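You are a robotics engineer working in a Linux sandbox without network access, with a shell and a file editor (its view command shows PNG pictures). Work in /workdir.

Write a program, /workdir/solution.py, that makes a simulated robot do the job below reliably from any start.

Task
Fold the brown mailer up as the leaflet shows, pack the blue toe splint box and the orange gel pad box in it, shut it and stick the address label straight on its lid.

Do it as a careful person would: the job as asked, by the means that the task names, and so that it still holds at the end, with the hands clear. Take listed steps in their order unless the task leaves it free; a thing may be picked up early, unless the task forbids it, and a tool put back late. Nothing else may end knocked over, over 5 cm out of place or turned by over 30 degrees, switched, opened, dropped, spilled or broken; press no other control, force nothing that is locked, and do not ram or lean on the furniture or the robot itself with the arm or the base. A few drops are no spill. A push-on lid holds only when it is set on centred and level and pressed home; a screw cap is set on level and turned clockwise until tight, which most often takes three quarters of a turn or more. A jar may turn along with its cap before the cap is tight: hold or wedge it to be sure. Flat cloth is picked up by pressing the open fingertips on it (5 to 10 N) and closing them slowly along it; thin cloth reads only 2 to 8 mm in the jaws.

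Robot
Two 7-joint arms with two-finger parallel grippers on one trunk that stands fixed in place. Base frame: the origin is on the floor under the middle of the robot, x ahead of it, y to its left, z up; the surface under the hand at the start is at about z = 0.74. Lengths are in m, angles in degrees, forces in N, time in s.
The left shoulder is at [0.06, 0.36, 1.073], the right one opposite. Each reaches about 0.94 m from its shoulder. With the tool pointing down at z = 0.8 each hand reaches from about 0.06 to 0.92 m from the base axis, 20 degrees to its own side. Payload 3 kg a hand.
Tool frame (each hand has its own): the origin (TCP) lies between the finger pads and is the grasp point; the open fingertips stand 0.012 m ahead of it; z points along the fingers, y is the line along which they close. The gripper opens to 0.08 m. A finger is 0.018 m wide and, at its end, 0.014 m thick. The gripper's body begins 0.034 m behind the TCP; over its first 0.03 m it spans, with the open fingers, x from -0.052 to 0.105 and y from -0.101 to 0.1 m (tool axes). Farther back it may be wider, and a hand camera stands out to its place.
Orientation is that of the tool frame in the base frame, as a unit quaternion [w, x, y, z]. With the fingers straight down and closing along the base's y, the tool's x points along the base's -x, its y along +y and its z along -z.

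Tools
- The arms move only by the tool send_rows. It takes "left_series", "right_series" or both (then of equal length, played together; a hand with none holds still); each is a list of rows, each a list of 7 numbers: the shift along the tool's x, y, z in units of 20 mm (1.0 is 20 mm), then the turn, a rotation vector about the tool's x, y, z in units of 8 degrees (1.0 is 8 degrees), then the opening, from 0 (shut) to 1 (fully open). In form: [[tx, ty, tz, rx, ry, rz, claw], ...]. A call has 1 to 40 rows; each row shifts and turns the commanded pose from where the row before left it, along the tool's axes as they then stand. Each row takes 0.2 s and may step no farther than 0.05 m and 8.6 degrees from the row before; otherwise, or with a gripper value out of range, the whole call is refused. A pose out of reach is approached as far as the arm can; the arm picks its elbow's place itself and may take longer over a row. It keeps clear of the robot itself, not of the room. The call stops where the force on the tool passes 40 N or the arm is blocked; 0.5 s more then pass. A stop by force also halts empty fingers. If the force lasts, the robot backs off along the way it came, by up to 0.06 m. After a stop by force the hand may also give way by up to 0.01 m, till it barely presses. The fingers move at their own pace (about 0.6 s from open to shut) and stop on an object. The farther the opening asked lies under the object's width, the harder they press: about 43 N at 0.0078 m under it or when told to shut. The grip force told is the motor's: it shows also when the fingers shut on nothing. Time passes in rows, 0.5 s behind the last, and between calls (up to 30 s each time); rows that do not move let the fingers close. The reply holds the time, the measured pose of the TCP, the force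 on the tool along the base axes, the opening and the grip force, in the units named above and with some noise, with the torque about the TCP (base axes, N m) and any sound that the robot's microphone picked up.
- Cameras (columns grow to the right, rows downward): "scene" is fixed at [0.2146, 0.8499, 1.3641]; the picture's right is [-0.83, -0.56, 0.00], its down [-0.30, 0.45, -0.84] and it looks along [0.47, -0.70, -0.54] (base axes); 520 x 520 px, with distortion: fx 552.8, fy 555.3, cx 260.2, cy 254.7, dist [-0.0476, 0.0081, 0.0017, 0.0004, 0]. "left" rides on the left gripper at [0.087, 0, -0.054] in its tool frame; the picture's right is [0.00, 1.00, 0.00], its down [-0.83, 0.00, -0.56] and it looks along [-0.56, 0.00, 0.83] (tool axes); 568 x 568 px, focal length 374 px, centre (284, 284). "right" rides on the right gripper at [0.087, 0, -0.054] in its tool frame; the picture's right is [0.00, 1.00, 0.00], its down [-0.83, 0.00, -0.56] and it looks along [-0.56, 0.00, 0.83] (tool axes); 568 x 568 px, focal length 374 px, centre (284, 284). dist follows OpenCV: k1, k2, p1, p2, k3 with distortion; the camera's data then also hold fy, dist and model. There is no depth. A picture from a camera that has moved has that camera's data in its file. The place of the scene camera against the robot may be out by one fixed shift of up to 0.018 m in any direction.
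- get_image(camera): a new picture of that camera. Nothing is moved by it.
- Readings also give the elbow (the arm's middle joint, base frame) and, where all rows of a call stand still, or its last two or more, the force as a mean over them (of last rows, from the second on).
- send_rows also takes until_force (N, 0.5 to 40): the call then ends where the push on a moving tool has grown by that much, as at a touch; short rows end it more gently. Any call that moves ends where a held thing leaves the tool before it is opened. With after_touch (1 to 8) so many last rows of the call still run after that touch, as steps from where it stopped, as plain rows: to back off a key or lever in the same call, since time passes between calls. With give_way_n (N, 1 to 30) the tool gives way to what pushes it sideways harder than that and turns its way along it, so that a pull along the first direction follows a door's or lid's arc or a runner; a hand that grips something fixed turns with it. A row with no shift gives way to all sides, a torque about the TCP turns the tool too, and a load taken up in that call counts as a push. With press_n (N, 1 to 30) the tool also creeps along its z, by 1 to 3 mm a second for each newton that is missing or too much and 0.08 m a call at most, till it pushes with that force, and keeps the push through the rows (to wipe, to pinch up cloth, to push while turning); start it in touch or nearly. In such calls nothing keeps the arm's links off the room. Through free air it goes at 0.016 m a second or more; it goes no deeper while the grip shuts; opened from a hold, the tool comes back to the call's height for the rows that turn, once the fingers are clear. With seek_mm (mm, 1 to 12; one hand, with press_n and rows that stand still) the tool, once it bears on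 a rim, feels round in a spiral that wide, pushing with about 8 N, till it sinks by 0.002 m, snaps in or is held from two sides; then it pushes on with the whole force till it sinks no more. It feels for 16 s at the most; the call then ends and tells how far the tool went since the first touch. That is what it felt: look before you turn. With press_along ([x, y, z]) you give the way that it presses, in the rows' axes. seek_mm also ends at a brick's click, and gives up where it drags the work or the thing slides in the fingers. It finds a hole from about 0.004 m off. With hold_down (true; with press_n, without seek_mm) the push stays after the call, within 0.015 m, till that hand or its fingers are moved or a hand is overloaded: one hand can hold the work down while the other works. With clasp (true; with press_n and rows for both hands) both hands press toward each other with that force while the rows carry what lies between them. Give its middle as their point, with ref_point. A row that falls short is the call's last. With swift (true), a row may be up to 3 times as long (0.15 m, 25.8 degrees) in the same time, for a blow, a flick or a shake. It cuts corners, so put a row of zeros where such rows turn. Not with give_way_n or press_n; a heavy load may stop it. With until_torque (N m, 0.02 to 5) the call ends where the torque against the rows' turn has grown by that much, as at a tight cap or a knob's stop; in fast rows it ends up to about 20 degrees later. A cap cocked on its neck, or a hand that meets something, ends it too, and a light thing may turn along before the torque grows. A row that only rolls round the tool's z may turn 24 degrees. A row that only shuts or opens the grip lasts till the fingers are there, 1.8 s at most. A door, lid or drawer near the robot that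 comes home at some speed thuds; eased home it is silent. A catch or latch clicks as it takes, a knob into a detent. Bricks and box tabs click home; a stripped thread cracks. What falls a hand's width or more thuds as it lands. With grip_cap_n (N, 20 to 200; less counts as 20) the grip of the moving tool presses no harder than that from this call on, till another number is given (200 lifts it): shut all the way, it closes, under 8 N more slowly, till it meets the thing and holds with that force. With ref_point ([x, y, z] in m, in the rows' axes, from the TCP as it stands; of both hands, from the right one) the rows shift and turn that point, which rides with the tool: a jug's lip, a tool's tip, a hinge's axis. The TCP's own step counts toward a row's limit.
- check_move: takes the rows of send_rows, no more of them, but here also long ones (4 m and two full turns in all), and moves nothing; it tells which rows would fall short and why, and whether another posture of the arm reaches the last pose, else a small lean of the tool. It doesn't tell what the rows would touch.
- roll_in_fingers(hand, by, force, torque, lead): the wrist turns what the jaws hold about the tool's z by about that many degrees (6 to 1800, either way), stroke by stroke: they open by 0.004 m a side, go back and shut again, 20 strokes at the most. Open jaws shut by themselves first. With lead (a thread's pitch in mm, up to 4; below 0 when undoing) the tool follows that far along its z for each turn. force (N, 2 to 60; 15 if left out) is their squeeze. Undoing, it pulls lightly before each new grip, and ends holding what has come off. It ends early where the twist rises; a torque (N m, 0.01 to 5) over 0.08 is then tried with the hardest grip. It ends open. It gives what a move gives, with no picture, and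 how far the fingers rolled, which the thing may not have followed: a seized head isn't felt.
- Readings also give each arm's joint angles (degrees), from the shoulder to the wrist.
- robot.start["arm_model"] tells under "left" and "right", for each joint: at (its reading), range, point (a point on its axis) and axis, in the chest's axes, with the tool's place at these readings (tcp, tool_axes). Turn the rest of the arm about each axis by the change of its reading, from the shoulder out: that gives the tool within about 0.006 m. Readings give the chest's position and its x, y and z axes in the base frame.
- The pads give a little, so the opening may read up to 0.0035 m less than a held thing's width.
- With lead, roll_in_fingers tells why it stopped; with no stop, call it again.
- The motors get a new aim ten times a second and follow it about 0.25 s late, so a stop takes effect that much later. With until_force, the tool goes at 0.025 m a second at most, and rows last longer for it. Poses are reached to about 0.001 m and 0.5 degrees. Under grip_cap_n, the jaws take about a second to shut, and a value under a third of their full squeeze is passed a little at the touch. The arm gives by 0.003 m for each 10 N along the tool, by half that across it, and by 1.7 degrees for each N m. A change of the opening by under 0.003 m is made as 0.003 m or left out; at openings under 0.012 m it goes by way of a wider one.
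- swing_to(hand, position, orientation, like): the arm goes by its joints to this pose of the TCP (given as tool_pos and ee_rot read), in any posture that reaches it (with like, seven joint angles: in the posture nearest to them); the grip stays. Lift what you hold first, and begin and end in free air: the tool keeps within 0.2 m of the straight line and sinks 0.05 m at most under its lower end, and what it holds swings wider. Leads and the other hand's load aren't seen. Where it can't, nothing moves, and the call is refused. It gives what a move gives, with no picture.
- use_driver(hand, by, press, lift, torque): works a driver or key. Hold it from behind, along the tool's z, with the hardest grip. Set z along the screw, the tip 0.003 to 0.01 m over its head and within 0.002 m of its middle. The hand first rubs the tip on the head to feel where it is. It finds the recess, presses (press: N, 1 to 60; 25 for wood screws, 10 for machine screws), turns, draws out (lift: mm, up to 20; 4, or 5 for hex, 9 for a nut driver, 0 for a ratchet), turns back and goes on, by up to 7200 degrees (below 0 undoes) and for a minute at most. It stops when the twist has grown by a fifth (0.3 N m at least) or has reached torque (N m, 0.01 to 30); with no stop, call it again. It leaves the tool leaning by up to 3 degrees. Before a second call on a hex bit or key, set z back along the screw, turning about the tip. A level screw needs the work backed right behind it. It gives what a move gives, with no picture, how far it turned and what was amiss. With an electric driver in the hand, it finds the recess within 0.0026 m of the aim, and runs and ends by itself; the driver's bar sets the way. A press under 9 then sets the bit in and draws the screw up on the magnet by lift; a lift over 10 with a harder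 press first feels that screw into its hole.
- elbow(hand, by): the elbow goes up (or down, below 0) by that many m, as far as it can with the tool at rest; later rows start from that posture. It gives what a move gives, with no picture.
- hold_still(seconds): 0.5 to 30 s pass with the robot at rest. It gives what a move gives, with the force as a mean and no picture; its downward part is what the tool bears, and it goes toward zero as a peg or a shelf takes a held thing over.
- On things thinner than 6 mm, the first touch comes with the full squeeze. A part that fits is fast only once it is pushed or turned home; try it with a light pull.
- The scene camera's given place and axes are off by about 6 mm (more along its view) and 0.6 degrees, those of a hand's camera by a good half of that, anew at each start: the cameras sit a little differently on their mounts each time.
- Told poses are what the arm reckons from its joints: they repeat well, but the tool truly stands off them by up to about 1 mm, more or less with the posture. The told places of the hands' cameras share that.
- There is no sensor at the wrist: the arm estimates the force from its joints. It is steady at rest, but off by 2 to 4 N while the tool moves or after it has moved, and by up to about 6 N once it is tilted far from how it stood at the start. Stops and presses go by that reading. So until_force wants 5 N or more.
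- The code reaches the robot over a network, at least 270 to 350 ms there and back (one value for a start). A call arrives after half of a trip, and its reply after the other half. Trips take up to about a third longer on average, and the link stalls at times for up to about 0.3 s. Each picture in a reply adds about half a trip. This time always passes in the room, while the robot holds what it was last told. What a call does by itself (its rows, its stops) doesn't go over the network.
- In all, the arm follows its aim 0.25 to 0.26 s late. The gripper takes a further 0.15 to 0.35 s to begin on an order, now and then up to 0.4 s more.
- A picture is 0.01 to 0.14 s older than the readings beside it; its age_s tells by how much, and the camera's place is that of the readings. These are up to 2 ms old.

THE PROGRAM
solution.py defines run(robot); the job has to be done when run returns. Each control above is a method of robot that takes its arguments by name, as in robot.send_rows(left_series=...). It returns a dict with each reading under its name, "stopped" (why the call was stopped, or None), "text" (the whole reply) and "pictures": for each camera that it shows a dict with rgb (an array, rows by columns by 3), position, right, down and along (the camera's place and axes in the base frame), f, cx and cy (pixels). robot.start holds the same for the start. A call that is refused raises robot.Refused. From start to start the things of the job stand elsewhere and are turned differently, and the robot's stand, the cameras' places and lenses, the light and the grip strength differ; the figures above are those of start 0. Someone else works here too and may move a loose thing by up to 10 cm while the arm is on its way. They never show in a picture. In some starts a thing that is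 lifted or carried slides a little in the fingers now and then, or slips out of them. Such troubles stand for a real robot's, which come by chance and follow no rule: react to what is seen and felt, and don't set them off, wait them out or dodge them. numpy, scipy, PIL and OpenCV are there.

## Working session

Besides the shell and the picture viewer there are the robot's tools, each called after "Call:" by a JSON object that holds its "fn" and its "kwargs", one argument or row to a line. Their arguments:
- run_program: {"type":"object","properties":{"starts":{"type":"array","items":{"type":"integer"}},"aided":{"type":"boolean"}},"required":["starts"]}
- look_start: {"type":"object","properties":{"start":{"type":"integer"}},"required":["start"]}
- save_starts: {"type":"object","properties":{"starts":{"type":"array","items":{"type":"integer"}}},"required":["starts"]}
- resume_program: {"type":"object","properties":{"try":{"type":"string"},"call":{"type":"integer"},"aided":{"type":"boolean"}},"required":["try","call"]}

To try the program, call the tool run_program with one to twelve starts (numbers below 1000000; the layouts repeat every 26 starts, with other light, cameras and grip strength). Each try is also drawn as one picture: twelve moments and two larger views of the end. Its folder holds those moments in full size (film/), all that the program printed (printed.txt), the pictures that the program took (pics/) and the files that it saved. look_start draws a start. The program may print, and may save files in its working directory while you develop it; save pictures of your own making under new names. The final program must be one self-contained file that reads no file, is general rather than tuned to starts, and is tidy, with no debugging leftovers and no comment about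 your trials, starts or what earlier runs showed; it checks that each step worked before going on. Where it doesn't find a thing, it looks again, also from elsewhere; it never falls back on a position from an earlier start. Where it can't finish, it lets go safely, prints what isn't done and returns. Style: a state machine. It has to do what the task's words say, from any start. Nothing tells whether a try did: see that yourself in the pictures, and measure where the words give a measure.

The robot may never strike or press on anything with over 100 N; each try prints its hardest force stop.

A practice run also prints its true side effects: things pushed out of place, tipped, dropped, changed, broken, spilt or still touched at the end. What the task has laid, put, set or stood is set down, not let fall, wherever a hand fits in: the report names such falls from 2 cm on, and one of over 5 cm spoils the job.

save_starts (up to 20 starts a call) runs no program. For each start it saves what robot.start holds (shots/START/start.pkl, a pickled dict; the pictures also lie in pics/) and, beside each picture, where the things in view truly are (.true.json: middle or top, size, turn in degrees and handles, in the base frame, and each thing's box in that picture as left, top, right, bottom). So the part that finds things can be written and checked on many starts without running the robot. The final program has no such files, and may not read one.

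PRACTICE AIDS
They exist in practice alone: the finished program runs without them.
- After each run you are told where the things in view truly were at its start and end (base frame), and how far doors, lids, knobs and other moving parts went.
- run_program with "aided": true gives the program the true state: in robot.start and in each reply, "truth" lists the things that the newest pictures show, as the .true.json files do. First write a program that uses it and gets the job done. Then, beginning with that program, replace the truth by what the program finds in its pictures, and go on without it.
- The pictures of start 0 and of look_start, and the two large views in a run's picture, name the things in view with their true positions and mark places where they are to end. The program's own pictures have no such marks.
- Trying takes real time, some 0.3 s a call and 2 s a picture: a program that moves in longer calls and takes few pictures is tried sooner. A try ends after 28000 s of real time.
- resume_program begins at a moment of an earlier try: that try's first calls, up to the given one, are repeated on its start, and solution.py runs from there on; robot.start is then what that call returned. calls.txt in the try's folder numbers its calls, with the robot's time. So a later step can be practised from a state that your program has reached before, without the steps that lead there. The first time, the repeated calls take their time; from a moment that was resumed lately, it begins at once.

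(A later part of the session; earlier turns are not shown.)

```bash
cd /workdir && ls && cat src/1_motion.py
```

```text
__pycache__
core.py
d1.py
d2.py
d3.py
d4.py
d5.py
d6.py
d7.py
d8.py
data.py
geom.py
last.sh
lib.py
mont.py
ops.py
pics
prog.py
rect.py
runs
shots
solution.py
src
start0
tmp
v1.py
v2.py
v3.py
v4.py
v5.py
v6.py
v7.py
v8.py
vis.py
"""Folds a roll-end mailer, packs two small boxes in it, shuts it and labels its lid.

Places in the base frame are in m. Places in the frame of a thing (u, v, w) are in mm;
the mailer's u runs along its front wall, its v toward the lid and its w up from the table.
A flat flap can only be lifted where it overhangs the table, so the mailer is turned from
step to step to bring the next flap over the front edge.
"""
import itertools

import cv2
import numpy as np
from scipy.ndimage import map_coordinates
from scipy.optimize import least_squares
from scipy.spatial.transform import Rotation

TABLE = 0.74
HANDS = ('left', 'right')
OUTWARD = {'left': 1, 'right': -1}
SHOULDER = {'left': np.array([0.06, 0.36]), 'right': np.array([0.06, -0.36])}
SPIN_MID = {'left': -60, 'right': 60}       # middle of the range in which each wrist turns
UP = np.array([0, 0, 1.0])


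class Setback(Exception):
    """A step did not work out and is to be tried again."""


class OutOfReach(Setback):
    """The arm could not take a pose."""


# ---------------------------------------------------------------- geometry

def turn(degrees):
    return Rotation.from_rotvec(np.radians(degrees)).as_matrix()


def wrap(angle, middle=0, period=360):
    return (angle - middle + period / 2) % period - period / 2 + middle


def ray(angle):
    return np.array([np.cos(np.radians(angle)), np.sin(np.radians(angle))])


def oblong(u0, u1, v0, v1):
    return [(u0, v0), (u1, v0), (u1, v1), (u0, v1)]


class Pose:
    """A hand: the point between its fingertips, its spin about the vertical (0 with the camera
    toward the robot), its lean (degrees toward x and y) and the gap of its fingers (mm)."""

    def __init__(self, tip, spin, lean=(0, 0), gap=0):
        self.tip, self.spin, self.lean, self.gap = np.array(tip, float), spin, np.array(lean, float), gap
        self.axes = turn([-lean[1], lean[0], 0]) @ turn([0, 0, spin]) @ np.diag([-1.0, 1, -1])
        self.tcp = self.tip - 0.012 * self.axes[:, 2]

    def but(self, **changes):
        return Pose(**{'tip': self.tip, 'spin': self.spin, 'lean': self.lean, 'gap': self.gap, **changes})

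    def raised(self, mm):
        return self.but(tip=self.tip + UP * mm / 1000)

    def backed(self, mm):
        return self.but(tip=self.tip - self.axes[:, 2] * mm / 1000)

    def points(self, mm):
        return self.tcp + np.asarray(mm) @ self.axes.T / 1000

    @property
    def height(self):
        return (self.tip[2] - TABLE) * 1000


def between(a, b, step=30, swing=8):
    """Poses from a (left out) to b, at most step mm and swing degrees apart."""
    angle = np.hypot(b.spin - a.spin, np.linalg.norm(b.lean - a.lean))
    count = max(1, int(np.ceil(max(np.linalg.norm(b.tip - a.tip) * 1000 / step, angle / swing))))
    return [Pose(a.tip + (b.tip - a.tip) * k, a.spin + (b.spin - a.spin) * k,
                 a.lean + (b.lean - a.lean) * k, a.gap + (b.gap - a.gap) * k)
            for k in np.arange(1, count + 1) / count]


def arc(pose_at, start, end, step=8):
    return [pose_at(a) for a in np.linspace(start, end, max(1, int(np.ceil(abs(end - start) / step))) + 1)[1:]]


class Frame:
    """The frame of a thing on the table; with side -1 its u is mirrored."""

    def __init__(self, centre, yaw, side=1):
        self.centre, self.yaw, self.side = np.array([centre[0], centre[1], TABLE]), yaw, side
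        self.axes = turn([0, 0, yaw]) @ np.diag([side, 1.0, 1])

    def at(self, u, v, w=0):
        return self.centre + self.axes @ np.array([u, v, w]) / 1000

    def of(self, point):
        return (point - self.centre) @ self.axes * 1000

    def sided(self, side):
        return Frame(self.centre, self.yaw, side)

    def toward(self, other, share):
        return Frame(self.centre + (other.centre - self.centre) * share,
                     self.yaw + wrap(other.yaw - self.yaw) * share, self.side)

    def pose(self, tip, camera, lean=(0, 0), gap=0, contact=(0, 0, 0)):
        """camera: the direction in which the hand's camera stands out;
        contact: the point of the fingers (tool axes, from their tips) that is put at tip."""
        x = self.axes[:2, :2] @ ray(camera)
        pose = Pose(self.at(*tip), np.degrees(np.arctan2(-x[1], -x[0])), self.axes[:2, :2] @ np.array(lean, float), gap)
        return pose.but(tip=pose.tip - pose.axes @ (np.array(contact) * [1, self.side, 1]) / 1000)

    def shifted(self, pose, u=0, v=0, w=0):
        return pose.but(tip=pose.tip + self.at(u, v, w) - self.centre)


# The hand as balls (x, y, z, radius in tool axes): body, camera, cable block, wrist and fingers.
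HAND_BALLS = np.array([(0, y, z, 30) for y in range(-81, 82, 27) for z in (-56, -82)]
                      + [(95, 0, -66, 26), (55, 0, -83, 16), (-41, 0, -63, 26), (0, 58, -132, 38)]
                      + [(0, 0, z, 50) for z in range(-260, -129, 43)] + [(0, 0, -12, 26)], float)


def hand_gap(a, b):
    apart = np.linalg.norm(a.points(HAND_BALLS[:, :3])[:, None] - b.points(HAND_BALLS[:, :3]), axis=2) * 1000
    return (apart - HAND_BALLS[:, 3, None] - HAND_BALLS[:, 3]).min()


# ---------------------------------------------------------------- motion

class Arms:
    """Moves the hands along lists of poses and keeps track of where they were sent."""

    def __init__(self, robot):
        self.robot, self.reply = robot, robot.start
        self.bearing = set()        # hands that press on the work and must keep their aim
        self.heard = ''
        self.aim = {}
        for hand in HANDS:
            self.aim[hand] = self.measured(hand)

    def measured(self, hand):
        w, x, y, z = self.reply[hand + '_ee_rot']
        axes = Rotation.from_quat([x, y, z, w]).as_matrix()
        back = -axes[:, 2]
        tilt = max(np.hypot(back[0], back[1]), 1e-9)
        lean = back[:2] / tilt * np.degrees(np.arctan2(tilt, back[2]))
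        camera = turn([lean[1], -lean[0], 0]) @ axes[:, 0]
        aim = self.aim.get(hand)
        spin = wrap(np.degrees(np.arctan2(-camera[1], -camera[0])), aim.spin if aim else SPIN_MID[hand])
        return Pose(self.reply[hand + '_tool_pos'] - 0.012 * back, spin, lean, aim.gap if aim else self.opening(hand))

    def force(self, hand):
        return np.array(self.reply[hand + '_force'])

    def opening(self, hand):
        return self.reply[hand + '_opening'] * 1000

    def rows(self, hand, path):
        rows = []
        for a, b in zip([self.aim[hand]] + path, path):
            shift = a.axes.T @ (b.tcp - a.tcp) / 0.02
            swing = np.degrees(Rotation.from_matrix(a.axes.T @ b.axes).as_rotvec()) / 8
            rows.append([float(x) for x in (*shift, *swing, np.clip(b.gap / 80, 0, 1))])
        return rows

    def note(self, reply):
        self.reply = reply
        self.heard += str(reply.get('heard', ''))

    def send(self, paths, **options):
        """Plays the paths together. Returns False if until_force ended them early."""
        paths = {**{hand: [self.aim[hand]] for hand in self.bearing}, **paths}
        count = max(map(len, paths.values()))
        paths = {hand: path + path[-1:] * (count - len(path)) for hand, path in paths.items()}
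        while count:
            part = {hand: path[:40] for hand, path in paths.items()}
            self.note(self.robot.send_rows(**{h + '_series': self.rows(h, p) for h, p in part.items()}, **options))
            short, stopped = any('reach' in key for key in self.reply), self.reply['stopped']
            for hand in part:
                self.aim[hand] = part[hand][-1]
                if short or stopped:
                    self.aim[hand] = self.measured(hand)
            if short:
                raise OutOfReach('a pose was out of reach')
            if stopped and 'left the tool' in stopped:
                return self.send({h: self.rejoin(h, p) for h, p in paths.items()}, **options)
            if stopped and ('limit' in stopped or 'until_force' not in options):
                raise Setback('a hand was stopped: ' + stopped[:80])
            if stopped:
                return False
            paths = {hand: path[40:] for hand, path in paths.items()}
            count = max(0, count - 40)
        return True

    def rejoin(self, hand, path):
        """What is left of an interrupted path."""
        aim = self.aim[hand]
        nearest = int(np.argmin([np.linalg.norm(p.tip - aim.tip) + 1e-3 * abs(p.spin - aim.spin) for p in path]))
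        return between(aim, path[nearest], 10) + path[nearest + 1:]

    def path(self, hand, keys, step=30, swing=8):
        path = [self.aim[hand]]
        for key in keys if isinstance(keys, list) else [keys]:
            path += between(path[-1], key.but(spin=wrap(key.spin, path[-1].spin)), step, swing)
        return path[1:]

    def move(self, hand, keys, step=30, swing=8, **options):
        return self.send({hand: self.path(hand, keys, step, swing)}, **options)

    def routes(self, hand, goal, height):
        """Ways up to height, across and down: turning on the way, at its end, or at its start."""
        start, goal = self.aim[hand], goal.but(spin=wrap(goal.spin, SPIN_MID[hand]))
        a, b = (pose.raised(max(0, height - pose.height)) for pose in (start, goal))
        rise = between(start, a, 35) if a.height > start.height + 0.1 else []
        sink = between(b, goal, 25) if b.height > goal.height + 0.1 else []
        turning = [a.but(tip=b.tip), b.but(tip=a.tip)]
        return [rise + across + sink for across in
                [between(a, b, 40)] + [between(a, via, 40) + between(via, b, 40) for via in turning]]

    def travel(self, height, **goals):
        """Takes one hand or both to their goals by the quickest ways that keep them apart."""
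        self.bearing -= set(goals)
        ways = [self.routes(h, goals[h], height) if h in goals else [[self.aim[h]]] for h in HANDS]
        plans = []
        for left, right in itertools.product(*ways):
            plans += [(left, right), ([self.aim['left']] * len(right) + left, right),
                      (left, [self.aim['right']] * len(left) + right)][:3 if len(goals) == 2 else 1]
        enough = min(25, hand_gap(*self.aim.values()) - 2, hand_gap(ways[0][0][-1], ways[1][0][-1]) - 2)

        def merit(plan):
            count = max(map(len, plan))
            gap = min(hand_gap(*(path[min(i, len(path) - 1)] for path in plan)) for i in range(count))
            return min(gap, enough), -count
        self.send({hand: path for hand, path in zip(HANDS, max(plans, key=merit)) if hand in goals})

    def reaches(self, hand, path):
        rows = self.rows(hand, path[::-(-len(path) // 39)] + path[-1:])
        return 'every row is in reach' in self.robot.check_move(**{hand + '_series': rows})['text']

    def feel(self, hand, goal):
        """Goes slowly to a goal that should be free."""
        if not self.move(hand, goal, 5, until_force=12):
            raise Setback('the %s hand met something' % hand)

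    def press(self, hand, force, clearance):
        """Bears down on the surface that lies clearance mm under the fingertips; the arm gives 1 mm for 3 N."""
        idle = self.force(hand)[2]
        self.bearing.add(hand)
        self.move(hand, self.aim[hand].raised(-clearance - force / 3), 6)
        for _ in range(2):
            missing = force - (self.force(hand)[2] - idle)
            if abs(missing) < 3:
                break
            self.move(hand, self.aim[hand].raised(-missing / 3), 6)

    def lift(self, hand, mm):
        self.bearing.discard(hand)
        self.move(hand, [self.aim[hand].raised(12), self.aim[hand].raised(mm)], 20)
        actual = self.measured(hand)
        if np.linalg.norm(actual.tip - self.aim[hand].tip) > 0.0012:
            self.aim[hand] = actual

    def grip(self, hand, gap, **options):
        self.send({hand: [self.aim[hand].but(gap=gap)]}, **options)

    def wait(self, seconds):
        self.note(self.robot.hold_still(seconds=seconds))
```

```bash
cd /workdir && cat src/2_vision.py
```

```text
# ---------------------------------------------------------------- models of the things

CARD = 3.0


def mailer_panels():
    """The flat blank. name: (parent, a point on the hinge, direction away from the hinge, outline)."""
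    panels = {
        'base': (None, None, None, oblong(-93.2, 93.2, -56.5, 56.5)),
        'front': ('base', (0, -56.5), (0, -1),
                  [(-90, -56.5), (-90, -116.6), (-11, -116.6), (0, -106), (11, -116.6), (90, -116.6), (90, -56.5)]),
        'back': ('base', (0, 56.5), (0, 1), oblong(-90, 90, 56.5, 117.9)),
        'lid': ('back', (0, 117.9), (0, 1), oblong(-82, 82, 117.9, 227)),
        'tuck': ('lid', (0, 227), (0, 1), [(-77, 227), (77, 227), (77, 263), (71.3, 275.5), (59, 281.7),
                                           (-59, 281.7), (-71.3, 275.5), (-77, 263)])}
    ear = [(89.9, 59), (138, 59), (142, 62.5), (142, 99.2), (116, 113.5), (89.9, 114.5)]
    wing = [(82, 120), (92, 122), (104, 129), (115, 140), (126, 155), (133.3, 166), (133.3, 202.2), (82, 220.7)]
    inner = [(161.1, 53.3), (219.7, 50.4), (221.7, 38), (221.7, 22), (219.7, 18)]
    for side in (1, -1):
        for name, parent, hinge, outline in (
                ('front ear', 'front', 89.9, [(u, -v) for u, v in ear]),
                ('back ear', 'back', 89.9, ear),
                ('wing', 'lid', 82, wing),
                ('outer', 'base', 93.2, oblong(93.2, 154.3, -57.5, 57.5)),
                ('top', ('outer', side), 154.3, oblong(154.3, 161.1, -54, 54)),
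                ('inner', ('top', side), 161.1, inner + [(u, -v) for u, v in inner[::-1]])):
            panels[name, side] = parent, (side * hinge, 0), (side, 0), [(side * u, v) for u, v in outline]
    return panels


class Shape:
    """Hinged flat panels that reach from low to high. A state of it is a dict with x, y (mm),
    yaw and the angle of each panel that is not flat."""

    def __init__(self, panels, low, high, spacing):
        self.panels, self.low, self.high = panels, low, high
        rim = []
        for index, panel in enumerate(panels.values()):
            outline = np.array(panel[3], float)
            following = np.roll(outline, -1, 0)
            sense = np.sign((outline[:, 0] * following[:, 1] - outline[:, 1] * following[:, 0]).sum())
            for a, b in zip(outline, following):
                length = np.linalg.norm(b - a)
                along, count = (b - a) / length, max(1, int(length / spacing))
                rim += [(index, *(a + (b - a) * k), *along, sense * along[1], -sense * along[0])
                        for k in (np.arange(count) + 0.5) / count]
        rim = np.array(rim)
        self.owner, self.rim, self.along, self.out = rim[:, 0].astype(int), rim[:, 1:3], rim[:, 3:5], rim[:, 5:7]

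    def frames(self, state):
        placed = {None: (turn([0, 0, state['yaw']]), np.array([state['x'], state['y'], TABLE * 1000]))}
        for name, (parent, hinge, away, _) in self.panels.items():
            axes, origin = placed[parent]
            if state.get(name):
                fold, pivot = turn(np.array([away[1], -away[0], 0]) * state[name]), np.array([*hinge, CARD / 2])
                axes, origin = axes @ fold, origin + axes @ (pivot - fold @ pivot)
            placed[name] = axes, origin
        return [np.array([placed[name][i] for name in self.panels]) / 1000 for i in (0, 1)]

    @staticmethod
    def place(frames, owner, uv, w):
        return np.einsum('nij,nj->ni', frames[0][owner], np.c_[uv, np.broadcast_to(w, len(uv))]) + frames[1][owner]

    def solids(self, state):
        frames = self.frames(state)
        return [np.vstack([self.place(frames, [i] * len(panel[3]), panel[3], w) for w in (self.low, self.high)])
                for i, panel in enumerate(self.panels.values())]

    def footprint(self, state):
        return self.place(self.frames(state), self.owner, self.rim, 0)[:, :2]

    def contour(self, view, state):
        """The rim points that lie on the silhouette: their indices, heights, pixels and outward normals."""
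        frames = self.frames(state)

        def pixels(uv, w=(self.low + self.high) / 2):
            return view.pixel(self.place(frames, self.owner, uv, w))
        middle = pixels(self.rim)
        normal = (pixels(self.rim + self.along) - middle)[:, ::-1] * [1, -1]
        normal /= np.linalg.norm(normal, axis=1)[:, None] + 1e-9
        normal *= np.sign(((pixels(self.rim + self.out) - middle) * normal).sum(1))[:, None]
        low, high = pixels(self.rim, self.low), pixels(self.rim, self.high)
        top = ((high - low) * normal).sum(1) > 0
        edge, body = np.where(top[:, None], high, low), view.paint(self.solids(state))
        keep = np.flatnonzero((sample(body, edge + 2.5 * normal) + sample(body, edge + 6 * normal) < 0.01)
                              & (sample(view.free, edge) > 0.99))
        return keep, np.where(top, self.high, self.low)[keep], edge[keep], normal[keep]


def slab(length, width, low, high):
    return Shape({'body': (None, None, None, oblong(-length / 2, length / 2, -width / 2, width / 2))}, low, high, 4)


def frame_of(state, side=1):
    return Frame((state['x'] / 1000, state['y'] / 1000), state['yaw'], side)


def state_of(frame):
    return {'x': frame.centre[0] * 1000, 'y': frame.centre[1] * 1000, 'yaw': frame.yaw}


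MAILER = Shape(mailer_panels(), 0, CARD, 6)
GOODS = {'blue': (105, 48, 18), 'orange': (85, 50, 17)}
FEEDER = slab(118, 107, 0, 75)
LABEL_SIZE, LABEL_HEIGHT = (60, 80), 75
LABEL_OUT = 48              # from the middle of the feeder's body to that of the label
ROUGH = {'x': 30, 'y': 30, 'yaw': 20}


# ---------------------------------------------------------------- vision

def sample(image, pixels, order=1):
    return map_coordinates(image, [pixels[..., 1] - 0.5, pixels[..., 0] - 0.5], order=order, cval=0)


def closed(mask, size):
    return cv2.morphologyEx(np.float32(mask), cv2.MORPH_CLOSE, np.ones((size, size)))


class View:
    """A picture of a hand's camera, as brightness and warmth against the colour of the table."""

    def __init__(self, eyes, hand, picture, solids):
        self.eyes, self.hand = eyes, hand
        self.eye = np.array(picture['position'])
        self.axes = np.array([picture[key] for key in ('right', 'down', 'along')]).T
        self.focal, self.centre = picture['f'], np.array([picture['cx'], picture['cy']])
        self.size = picture['rgb'].shape[:2]
        self.free = 1 - cv2.dilate(self.paint(solids), np.ones((11, 11)))       # not hidden by a hand
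        self.free[:4] = self.free[-4:] = self.free[:, :4] = self.free[:, -4:] = 0
        rgb = cv2.GaussianBlur(np.float32(picture['rgb']), (0, 0), 0.8)
        if hand not in eyes.white:
            eyes.white[hand] = self.table_colour(rgb)
        rgb /= eyes.white[hand]
        self.light = rgb.mean(2)
        self.warm = (rgb[..., 0] - rgb[..., 2]) / (3 * self.light + 0.05)
        self.brown = np.clip(np.minimum(self.warm / 0.15, (0.4 - self.warm) / 0.1), 0, 1)

    def table_colour(self, rgb):
        x, y = np.meshgrid(np.arange(0.5, 0.8, 0.004), np.arange(-0.55, 0.55, 0.004))
        pixels = self.pixel(np.c_[x.ravel(), y.ravel(), np.full(x.size, TABLE)])
        column, row = pixels[sample(self.free, pixels, 0) > 0].astype(int).T
        colours = rgb[row, column]
        return np.median(colours[(np.ptp(colours, axis=1) < 0.25 * colours.max(1)) & (colours.max(1) > 80)], 0)

    def camera(self):
        """Place and axes of the camera, with the error of its mount taken out."""
        mount = self.eyes.mount[self.hand]
        axes = self.axes @ turn(mount[3:])
        return self.eye + axes @ mount[:3] / 1000, axes

    def pixel(self, points):
        eye, axes = self.camera()
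        local = (points - eye) @ axes
        return self.centre + self.focal * local[..., :2] / np.maximum(local[..., 2:], 1e-3)

    def ground(self, pixels, height):
        eye, axes = self.camera()
        rays = np.c_[(pixels - self.centre) / self.focal, np.ones(len(pixels))] @ axes.T
        return eye + rays * ((TABLE + height / 1000 - eye[2]) / np.minimum(rays[:, 2], -1e-3))[:, None]

    def paint(self, solids):
        """The silhouette of convex solids, each given by its corners and cut off just before the lens."""
        image = np.zeros(self.size, np.uint8)
        for corners in solids:
            depth = (corners - self.eye) @ self.axes[:, 2] - 0.02
            ahead, behind = np.flatnonzero(depth > 0), np.flatnonzero(depth <= 0)
            cuts = [corners[i] + (corners[j] - corners[i]) * depth[i] / (depth[i] - depth[j])
                    for i in ahead for j in behind]
            if len(ahead):
                outline = np.int32(np.clip(self.pixel(np.vstack([corners[ahead], *cuts])) - 0.5, -2e4, 2e4) * 8)
                cv2.fillConvexPoly(image, cv2.convexHull(outline), 1, shift=3)
        return np.float32(image)


class Eyes:
    def __init__(self, arms):
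        self.arms = arms
        self.mount = {hand: np.zeros(6) for hand in HANDS}      # shift (mm) and turn (degrees) of each camera
        self.white = {}

    def views(self, hands=HANDS):
        return [View(self, hand, self.arms.robot.get_image(camera=hand)['pictures'][hand],
                     [solid for other in HANDS for solid in self.hand_solids(other, other != hand)]) for hand in hands]

    def hand_solids(self, hand, whole):
        half = self.arms.opening(hand) / 2
        boxes = [((-11, 11), (s * (half - 2), s * (half + thick)), z)
                 for s in (1, -1) for thick, z in ((17, (-7, 14)), (28, (-36, -7)))]
        if whole:
            boxes += [((-33, 33), (-104, 104), (-150, -33)), ((-56, 116), (-20, 20), (-100, -42)),
                      ((-58, 58), (-58, 58), (-350, -105))]
        pose = self.arms.measured(hand)
        return [pose.points(list(itertools.product(*box))) for box in boxes]


def find_steps(view, mask, pixels, normals, reach):
    """How far along each normal the mask steps down, and whether it does so at all."""
    offsets = np.arange(-reach - 5, reach + 5.1, 0.5)
    line = pixels[:, None] + offsets[:, None] * normals[:, None]
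    total, seen = np.cumsum(sample(mask, line), 1), sample(view.free, line, 0)
    i, n = np.arange(10, len(offsets) - 10), np.arange(len(pixels))
    step = (2 * total[:, i] - total[:, i - 10] - total[:, i + 10]) / 10 * seen[:, i - 10] * seen[:, i + 10]
    best = (step * (1 - 0.3 * abs(offsets[i]) / reach)).argmax(1)
    k = i[best]
    inside, outside = (total[n, k - 6] - total[n, k - 10]) / 4, (total[n, k + 10] - total[n, k + 6]) / 4
    level = ((total[n, k + 6] - total[n, k - 6]) / 12 - outside) / np.maximum(inside - outside, 0.1)
    return offsets[k] + 0.25 + 6 * (level - 0.5), step[n, best] > 0.5


def fit(shape, views, masks, state, spread, reaches, mounts=None):
    """Fits the silhouette to the masks by the entries of state that spread names (with how far each may be
    out), and by the cameras' mounts if given. Returns the state and the share of the contour that fits."""
    keys, hands = list(spread), list(mounts or ())
    prior = np.r_[[state.get(key, 0.0) for key in keys], np.zeros(6 * len(hands))]
    sigma = np.r_[list(spread.values()), [3, 3, 4, 0.35, 0.35, 0.35] * len(hands)]

    def unpack(values):
        for i, hand in enumerate(hands):
            mounts[hand] = values[len(keys) + 6 * i:][:6].copy()
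        return {**state, **dict(zip(keys, values))}

    def misfit(values):
        frames = shape.frames(unpack(values))
        return np.concatenate([(view.pixel(shape.place(frames, shape.owner[i], shape.rim[i], w)) * normals).sum(1) - goal
                               for view, i, w, normals, goal in matches])

    def cost(values):
        error, scale = misfit(values), reach / 4
        return np.r_[np.sign(error) * scale * np.sqrt(np.log1p((error / scale) ** 2)), (values - prior) / sigma]
    values = prior
    for reach in reaches:
        matches, count = [], 0
        for view, mask in zip(views, masks):
            i, w, pixels, normals = shape.contour(view, unpack(values))
            offset, good = find_steps(view, mask, pixels, normals, reach)
            matches.append((view, i[good], w[good], normals[good], ((pixels * normals).sum(1) + offset)[good]))
            count += len(i)
        values = prior + sigma * least_squares(lambda z: cost(prior + sigma * z), (values - prior) / sigma, max_nfev=12).x
    return unpack(values), (abs(misfit(values)) < 2.5).sum() / max(count, 30)


def search(shape, views, masks, state, reach, turns, step):
    """The place within reach and turns of state where the mask lies just inside the contour and not outside it."""
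    grid = np.arange(-reach, reach + 1, step)
    shifts = np.array([(x, y, 0) for x in grid for y in grid])[:, None] / 1000
    yaws = np.arange(-turns, turns + 1, 6)
    frames = shape.frames(state)
    centre, some = frames[1][0], np.arange(0, len(shape.rim), 1 + len(shape.rim) // 200)
    inner, outer = (shape.place(frames, shape.owner[some], shape.rim[some] + d * shape.out[some], shape.high)
                    for d in (-step, step))
    score = np.zeros((len(yaws), len(shifts)))
    for view, mask in zip(views, masks):
        vote = (cv2.GaussianBlur(mask, (0, 0), 3) - 0.5) * view.free
        hulls = [cv2.convexHull(np.float32(view.pixel(solid))) for solid in shape.solids(state)]
        clear = [all(cv2.pointPolygonTest(hull, pixel, False) < 0 for hull in hulls) for pixel in view.pixel(outer).tolist()]
        points, sign = np.vstack([inner[clear], outer[clear]]), np.repeat([1, -1], sum(clear))
        for j, yaw in enumerate(yaws):
            score[j] += sample(vote, view.pixel(centre + (points - centre) @ turn([0, 0, yaw]).T + shifts), 0) @ sign
    j, i = np.unravel_index(score.argmax(), score.shape)
    x, y, _ = (centre + shifts[i, 0]) * 1000
    return {**state, 'x': x, 'y': y, 'yaw': state['yaw'] + yaws[j]}


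def settle(views, state, keys):
    """Changes these entries of the mailer's state in steps while its silhouette comes to cover more brown."""
    votes = [(view.brown - 0.5) * view.free for view in views]

    def cover(trial):
        solids = MAILER.solids(trial)
        return sum(float((view.paint(solids) * vote).sum()) for view, vote in zip(views, votes))
    best = cover(state)
    for step in (12, 12, 6, 6, 3):
        for key, sense in itertools.product(keys, (1, -1)):
            trial = {**state, key: state.get(key, 0) + sense * step / (3 if key == 'yaw' else 1)}
            score = cover(trial)
            if score > best + 15:
                state, best = trial, score
    return state


def track_mailer(views, state, hinges, fresh):
    """The mailer near its expected state, or wherever it has been moved to; None if it isn't seen."""
    masks, spread = [view.brown for view in views], {**ROUGH, **dict.fromkeys(hinges, 4), **dict.fromkeys(fresh, 20)}
    best, best_share = None, 0.55
    for moved in (False, True):
        start = search(MAILER, views, masks, state, 132, 42, 12) if moved else state
        found, share = fit(MAILER, views, masks, settle(views, start, [*ROUGH, *fresh]), spread, (16, 8, 5))
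        if share > best_share + 0.1 * moved:
            best, best_share = found, share
        if best_share > 0.75:
            break
    return best


def table_edge(views, axis, across, along):
    """The first of the places across at which a line (x or y constant, by axis) runs along a step in colour."""
    grid = np.broadcast_arrays(across[:, None], along)
    points = np.stack([grid[axis], grid[1 - axis], np.full(grid[0].shape, TABLE)], -1)
    steps, seen = 0, 0
    for view in views:
        pixels = view.pixel(points)
        usable = sample(view.free * (1 - cv2.dilate(np.float32(view.warm > 0.08), np.ones((9, 9)))), pixels, 0)
        usable = usable[4:] * usable[:-4]
        colour = np.log(sample(view.light, pixels) + 0.05), 5 * sample(view.warm, pixels)
        steps = steps + (np.minimum(np.hypot(*(c[4:] - c[:-4] for c in colour)) / 0.12, 1) * usable).sum(1)
        seen = seen + usable.sum(1)
    score = steps / (seen + 20)
    strong = np.flatnonzero(score > max(0.4, 0.6 * score.max()))
    return across[2 + strong[0] + score[strong[0]:][:5].argmax()] if len(strong) else None


def patches(views, masks, height, area, bounds):
    """States at the middles of the patches of the masks that are about area (cm2) large, the likeliest first."""
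    found = []
    for view, mask in zip(views, masks):
        solid = cv2.morphologyEx(np.uint8(mask * view.free), cv2.MORPH_OPEN, np.ones((3, 3)))
        for outline in cv2.findContours(np.uint8(closed(solid, 7)), cv2.RETR_EXTERNAL, cv2.CHAIN_APPROX_SIMPLE)[0]:
            hull = cv2.convexHull(np.float32(view.ground(outline[:, 0] + 0.5, height)[:, :2]))
            x, y = cv2.minAreaRect(hull)[0]
            off = abs(np.log(cv2.contourArea(hull) * 1e4 / area + 1e-9))
            if off < 1.1 and bounds[0] < x < bounds[1] and bounds[2] < y < bounds[3]:
                found.append((off + 3 * np.hypot(x - view.eye[0], y - view.eye[1]), x * 1000, y * 1000))
    return [{'x': x, 'y': y, 'yaw': 0} for _, x, y in sorted(found)[:4]]


def find_good(views, name, bounds, under=0):
    """The blue or the orange box, by the colour and the white band of its top; under: the height it lies at."""
    length, width, height = GOODS[name]
    top = slab(length, width, under + height - 0.1, under + height)
    tints = [-view.warm if name == 'blue' else view.warm for view in views]
    for state in patches(views, [tint > (0.1 if name == 'blue' else 0.27) for tint in tints], top.high, 42, bounds):
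        frame, near, masks = frame_of(state), [], []
        disc, ring = (np.array([frame.at(*r * ray(a), top.high) for a in range(0, 360, 10) for r in radii])
                      for radii in ((6, 12, 18, 24), (70, 85)))
        for view, tint in zip(views, tints):
            around = view.pixel(ring)
            around = around[sample(view.free, around, 0) > 0]
            level = np.percentile(sample(tint, view.pixel(disc)), 80)
            if len(around) > 12 and level > (0.12 if name == 'blue' else 0.3):
                white = np.clip((view.light / np.median(sample(view.light, around)) - 1.12) / 0.2, 0, 1)
                colour = np.clip((tint / level - (0.35 if name == 'blue' else 0.5)) / 0.3, 0, 1)
                near.append(view)
                masks.append(closed(np.maximum(colour, white * (abs(view.warm) < 0.11)), 7))
        if near:
            state, share = fit(top, near, masks, search(top, near, masks, state, 20, 90, 4), ROUGH, (10, 6, 4))
            if share > 0.4:
                return state
    return None


def find_feeder(views, bounds):
    """The dark body of the feeder, turned so that its label sticks out toward -v."""
    masks = [np.float32(np.clip((0.8 - view.light) / 0.3, 0, 1) * (abs(view.warm) < 0.1)) for view in views]
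    for state in patches(views, [mask > 0.7 for mask in masks], 45, 200, bounds):
        state, _ = fit(FEEDER, views, masks, search(FEEDER, views, masks, state, 32, 45, 8), ROUGH, (16, 8))

        def paleness(yaw):
            frame = frame_of({**state, 'yaw': yaw})
            front = np.array([frame.at(u, v, LABEL_HEIGHT) for u in range(-20, 21, 5) for v in range(-50, -14, 5)])
            return sum(sample(view.light * view.free, view.pixel(front)).sum() for view in views)
        yaw = wrap(max(state['yaw'] + 90 * np.arange(4), key=paleness))
        state, share = fit(FEEDER, views, masks, {**state, 'yaw': yaw}, ROUGH, (12, 6))
        if share > 0.3:
            return state
    return None


def find_label(views, feeder):
    """The label on the feeder, by its edges against the dark body."""
    frame = frame_of(feeder)
    masks = [closed(np.clip((view.light - 0.5) / 0.45, 0, 1), 5) for view in views]
    state, share = fit(slab(*LABEL_SIZE, LABEL_HEIGHT, LABEL_HEIGHT + 0.2), views, masks,
                       state_of(Frame(frame.at(0, -LABEL_OUT), frame.yaw)), {'x': 5, 'y': 5, 'yaw': 3}, (10, 5, 3))
    return state if share > 0.35 else None
```

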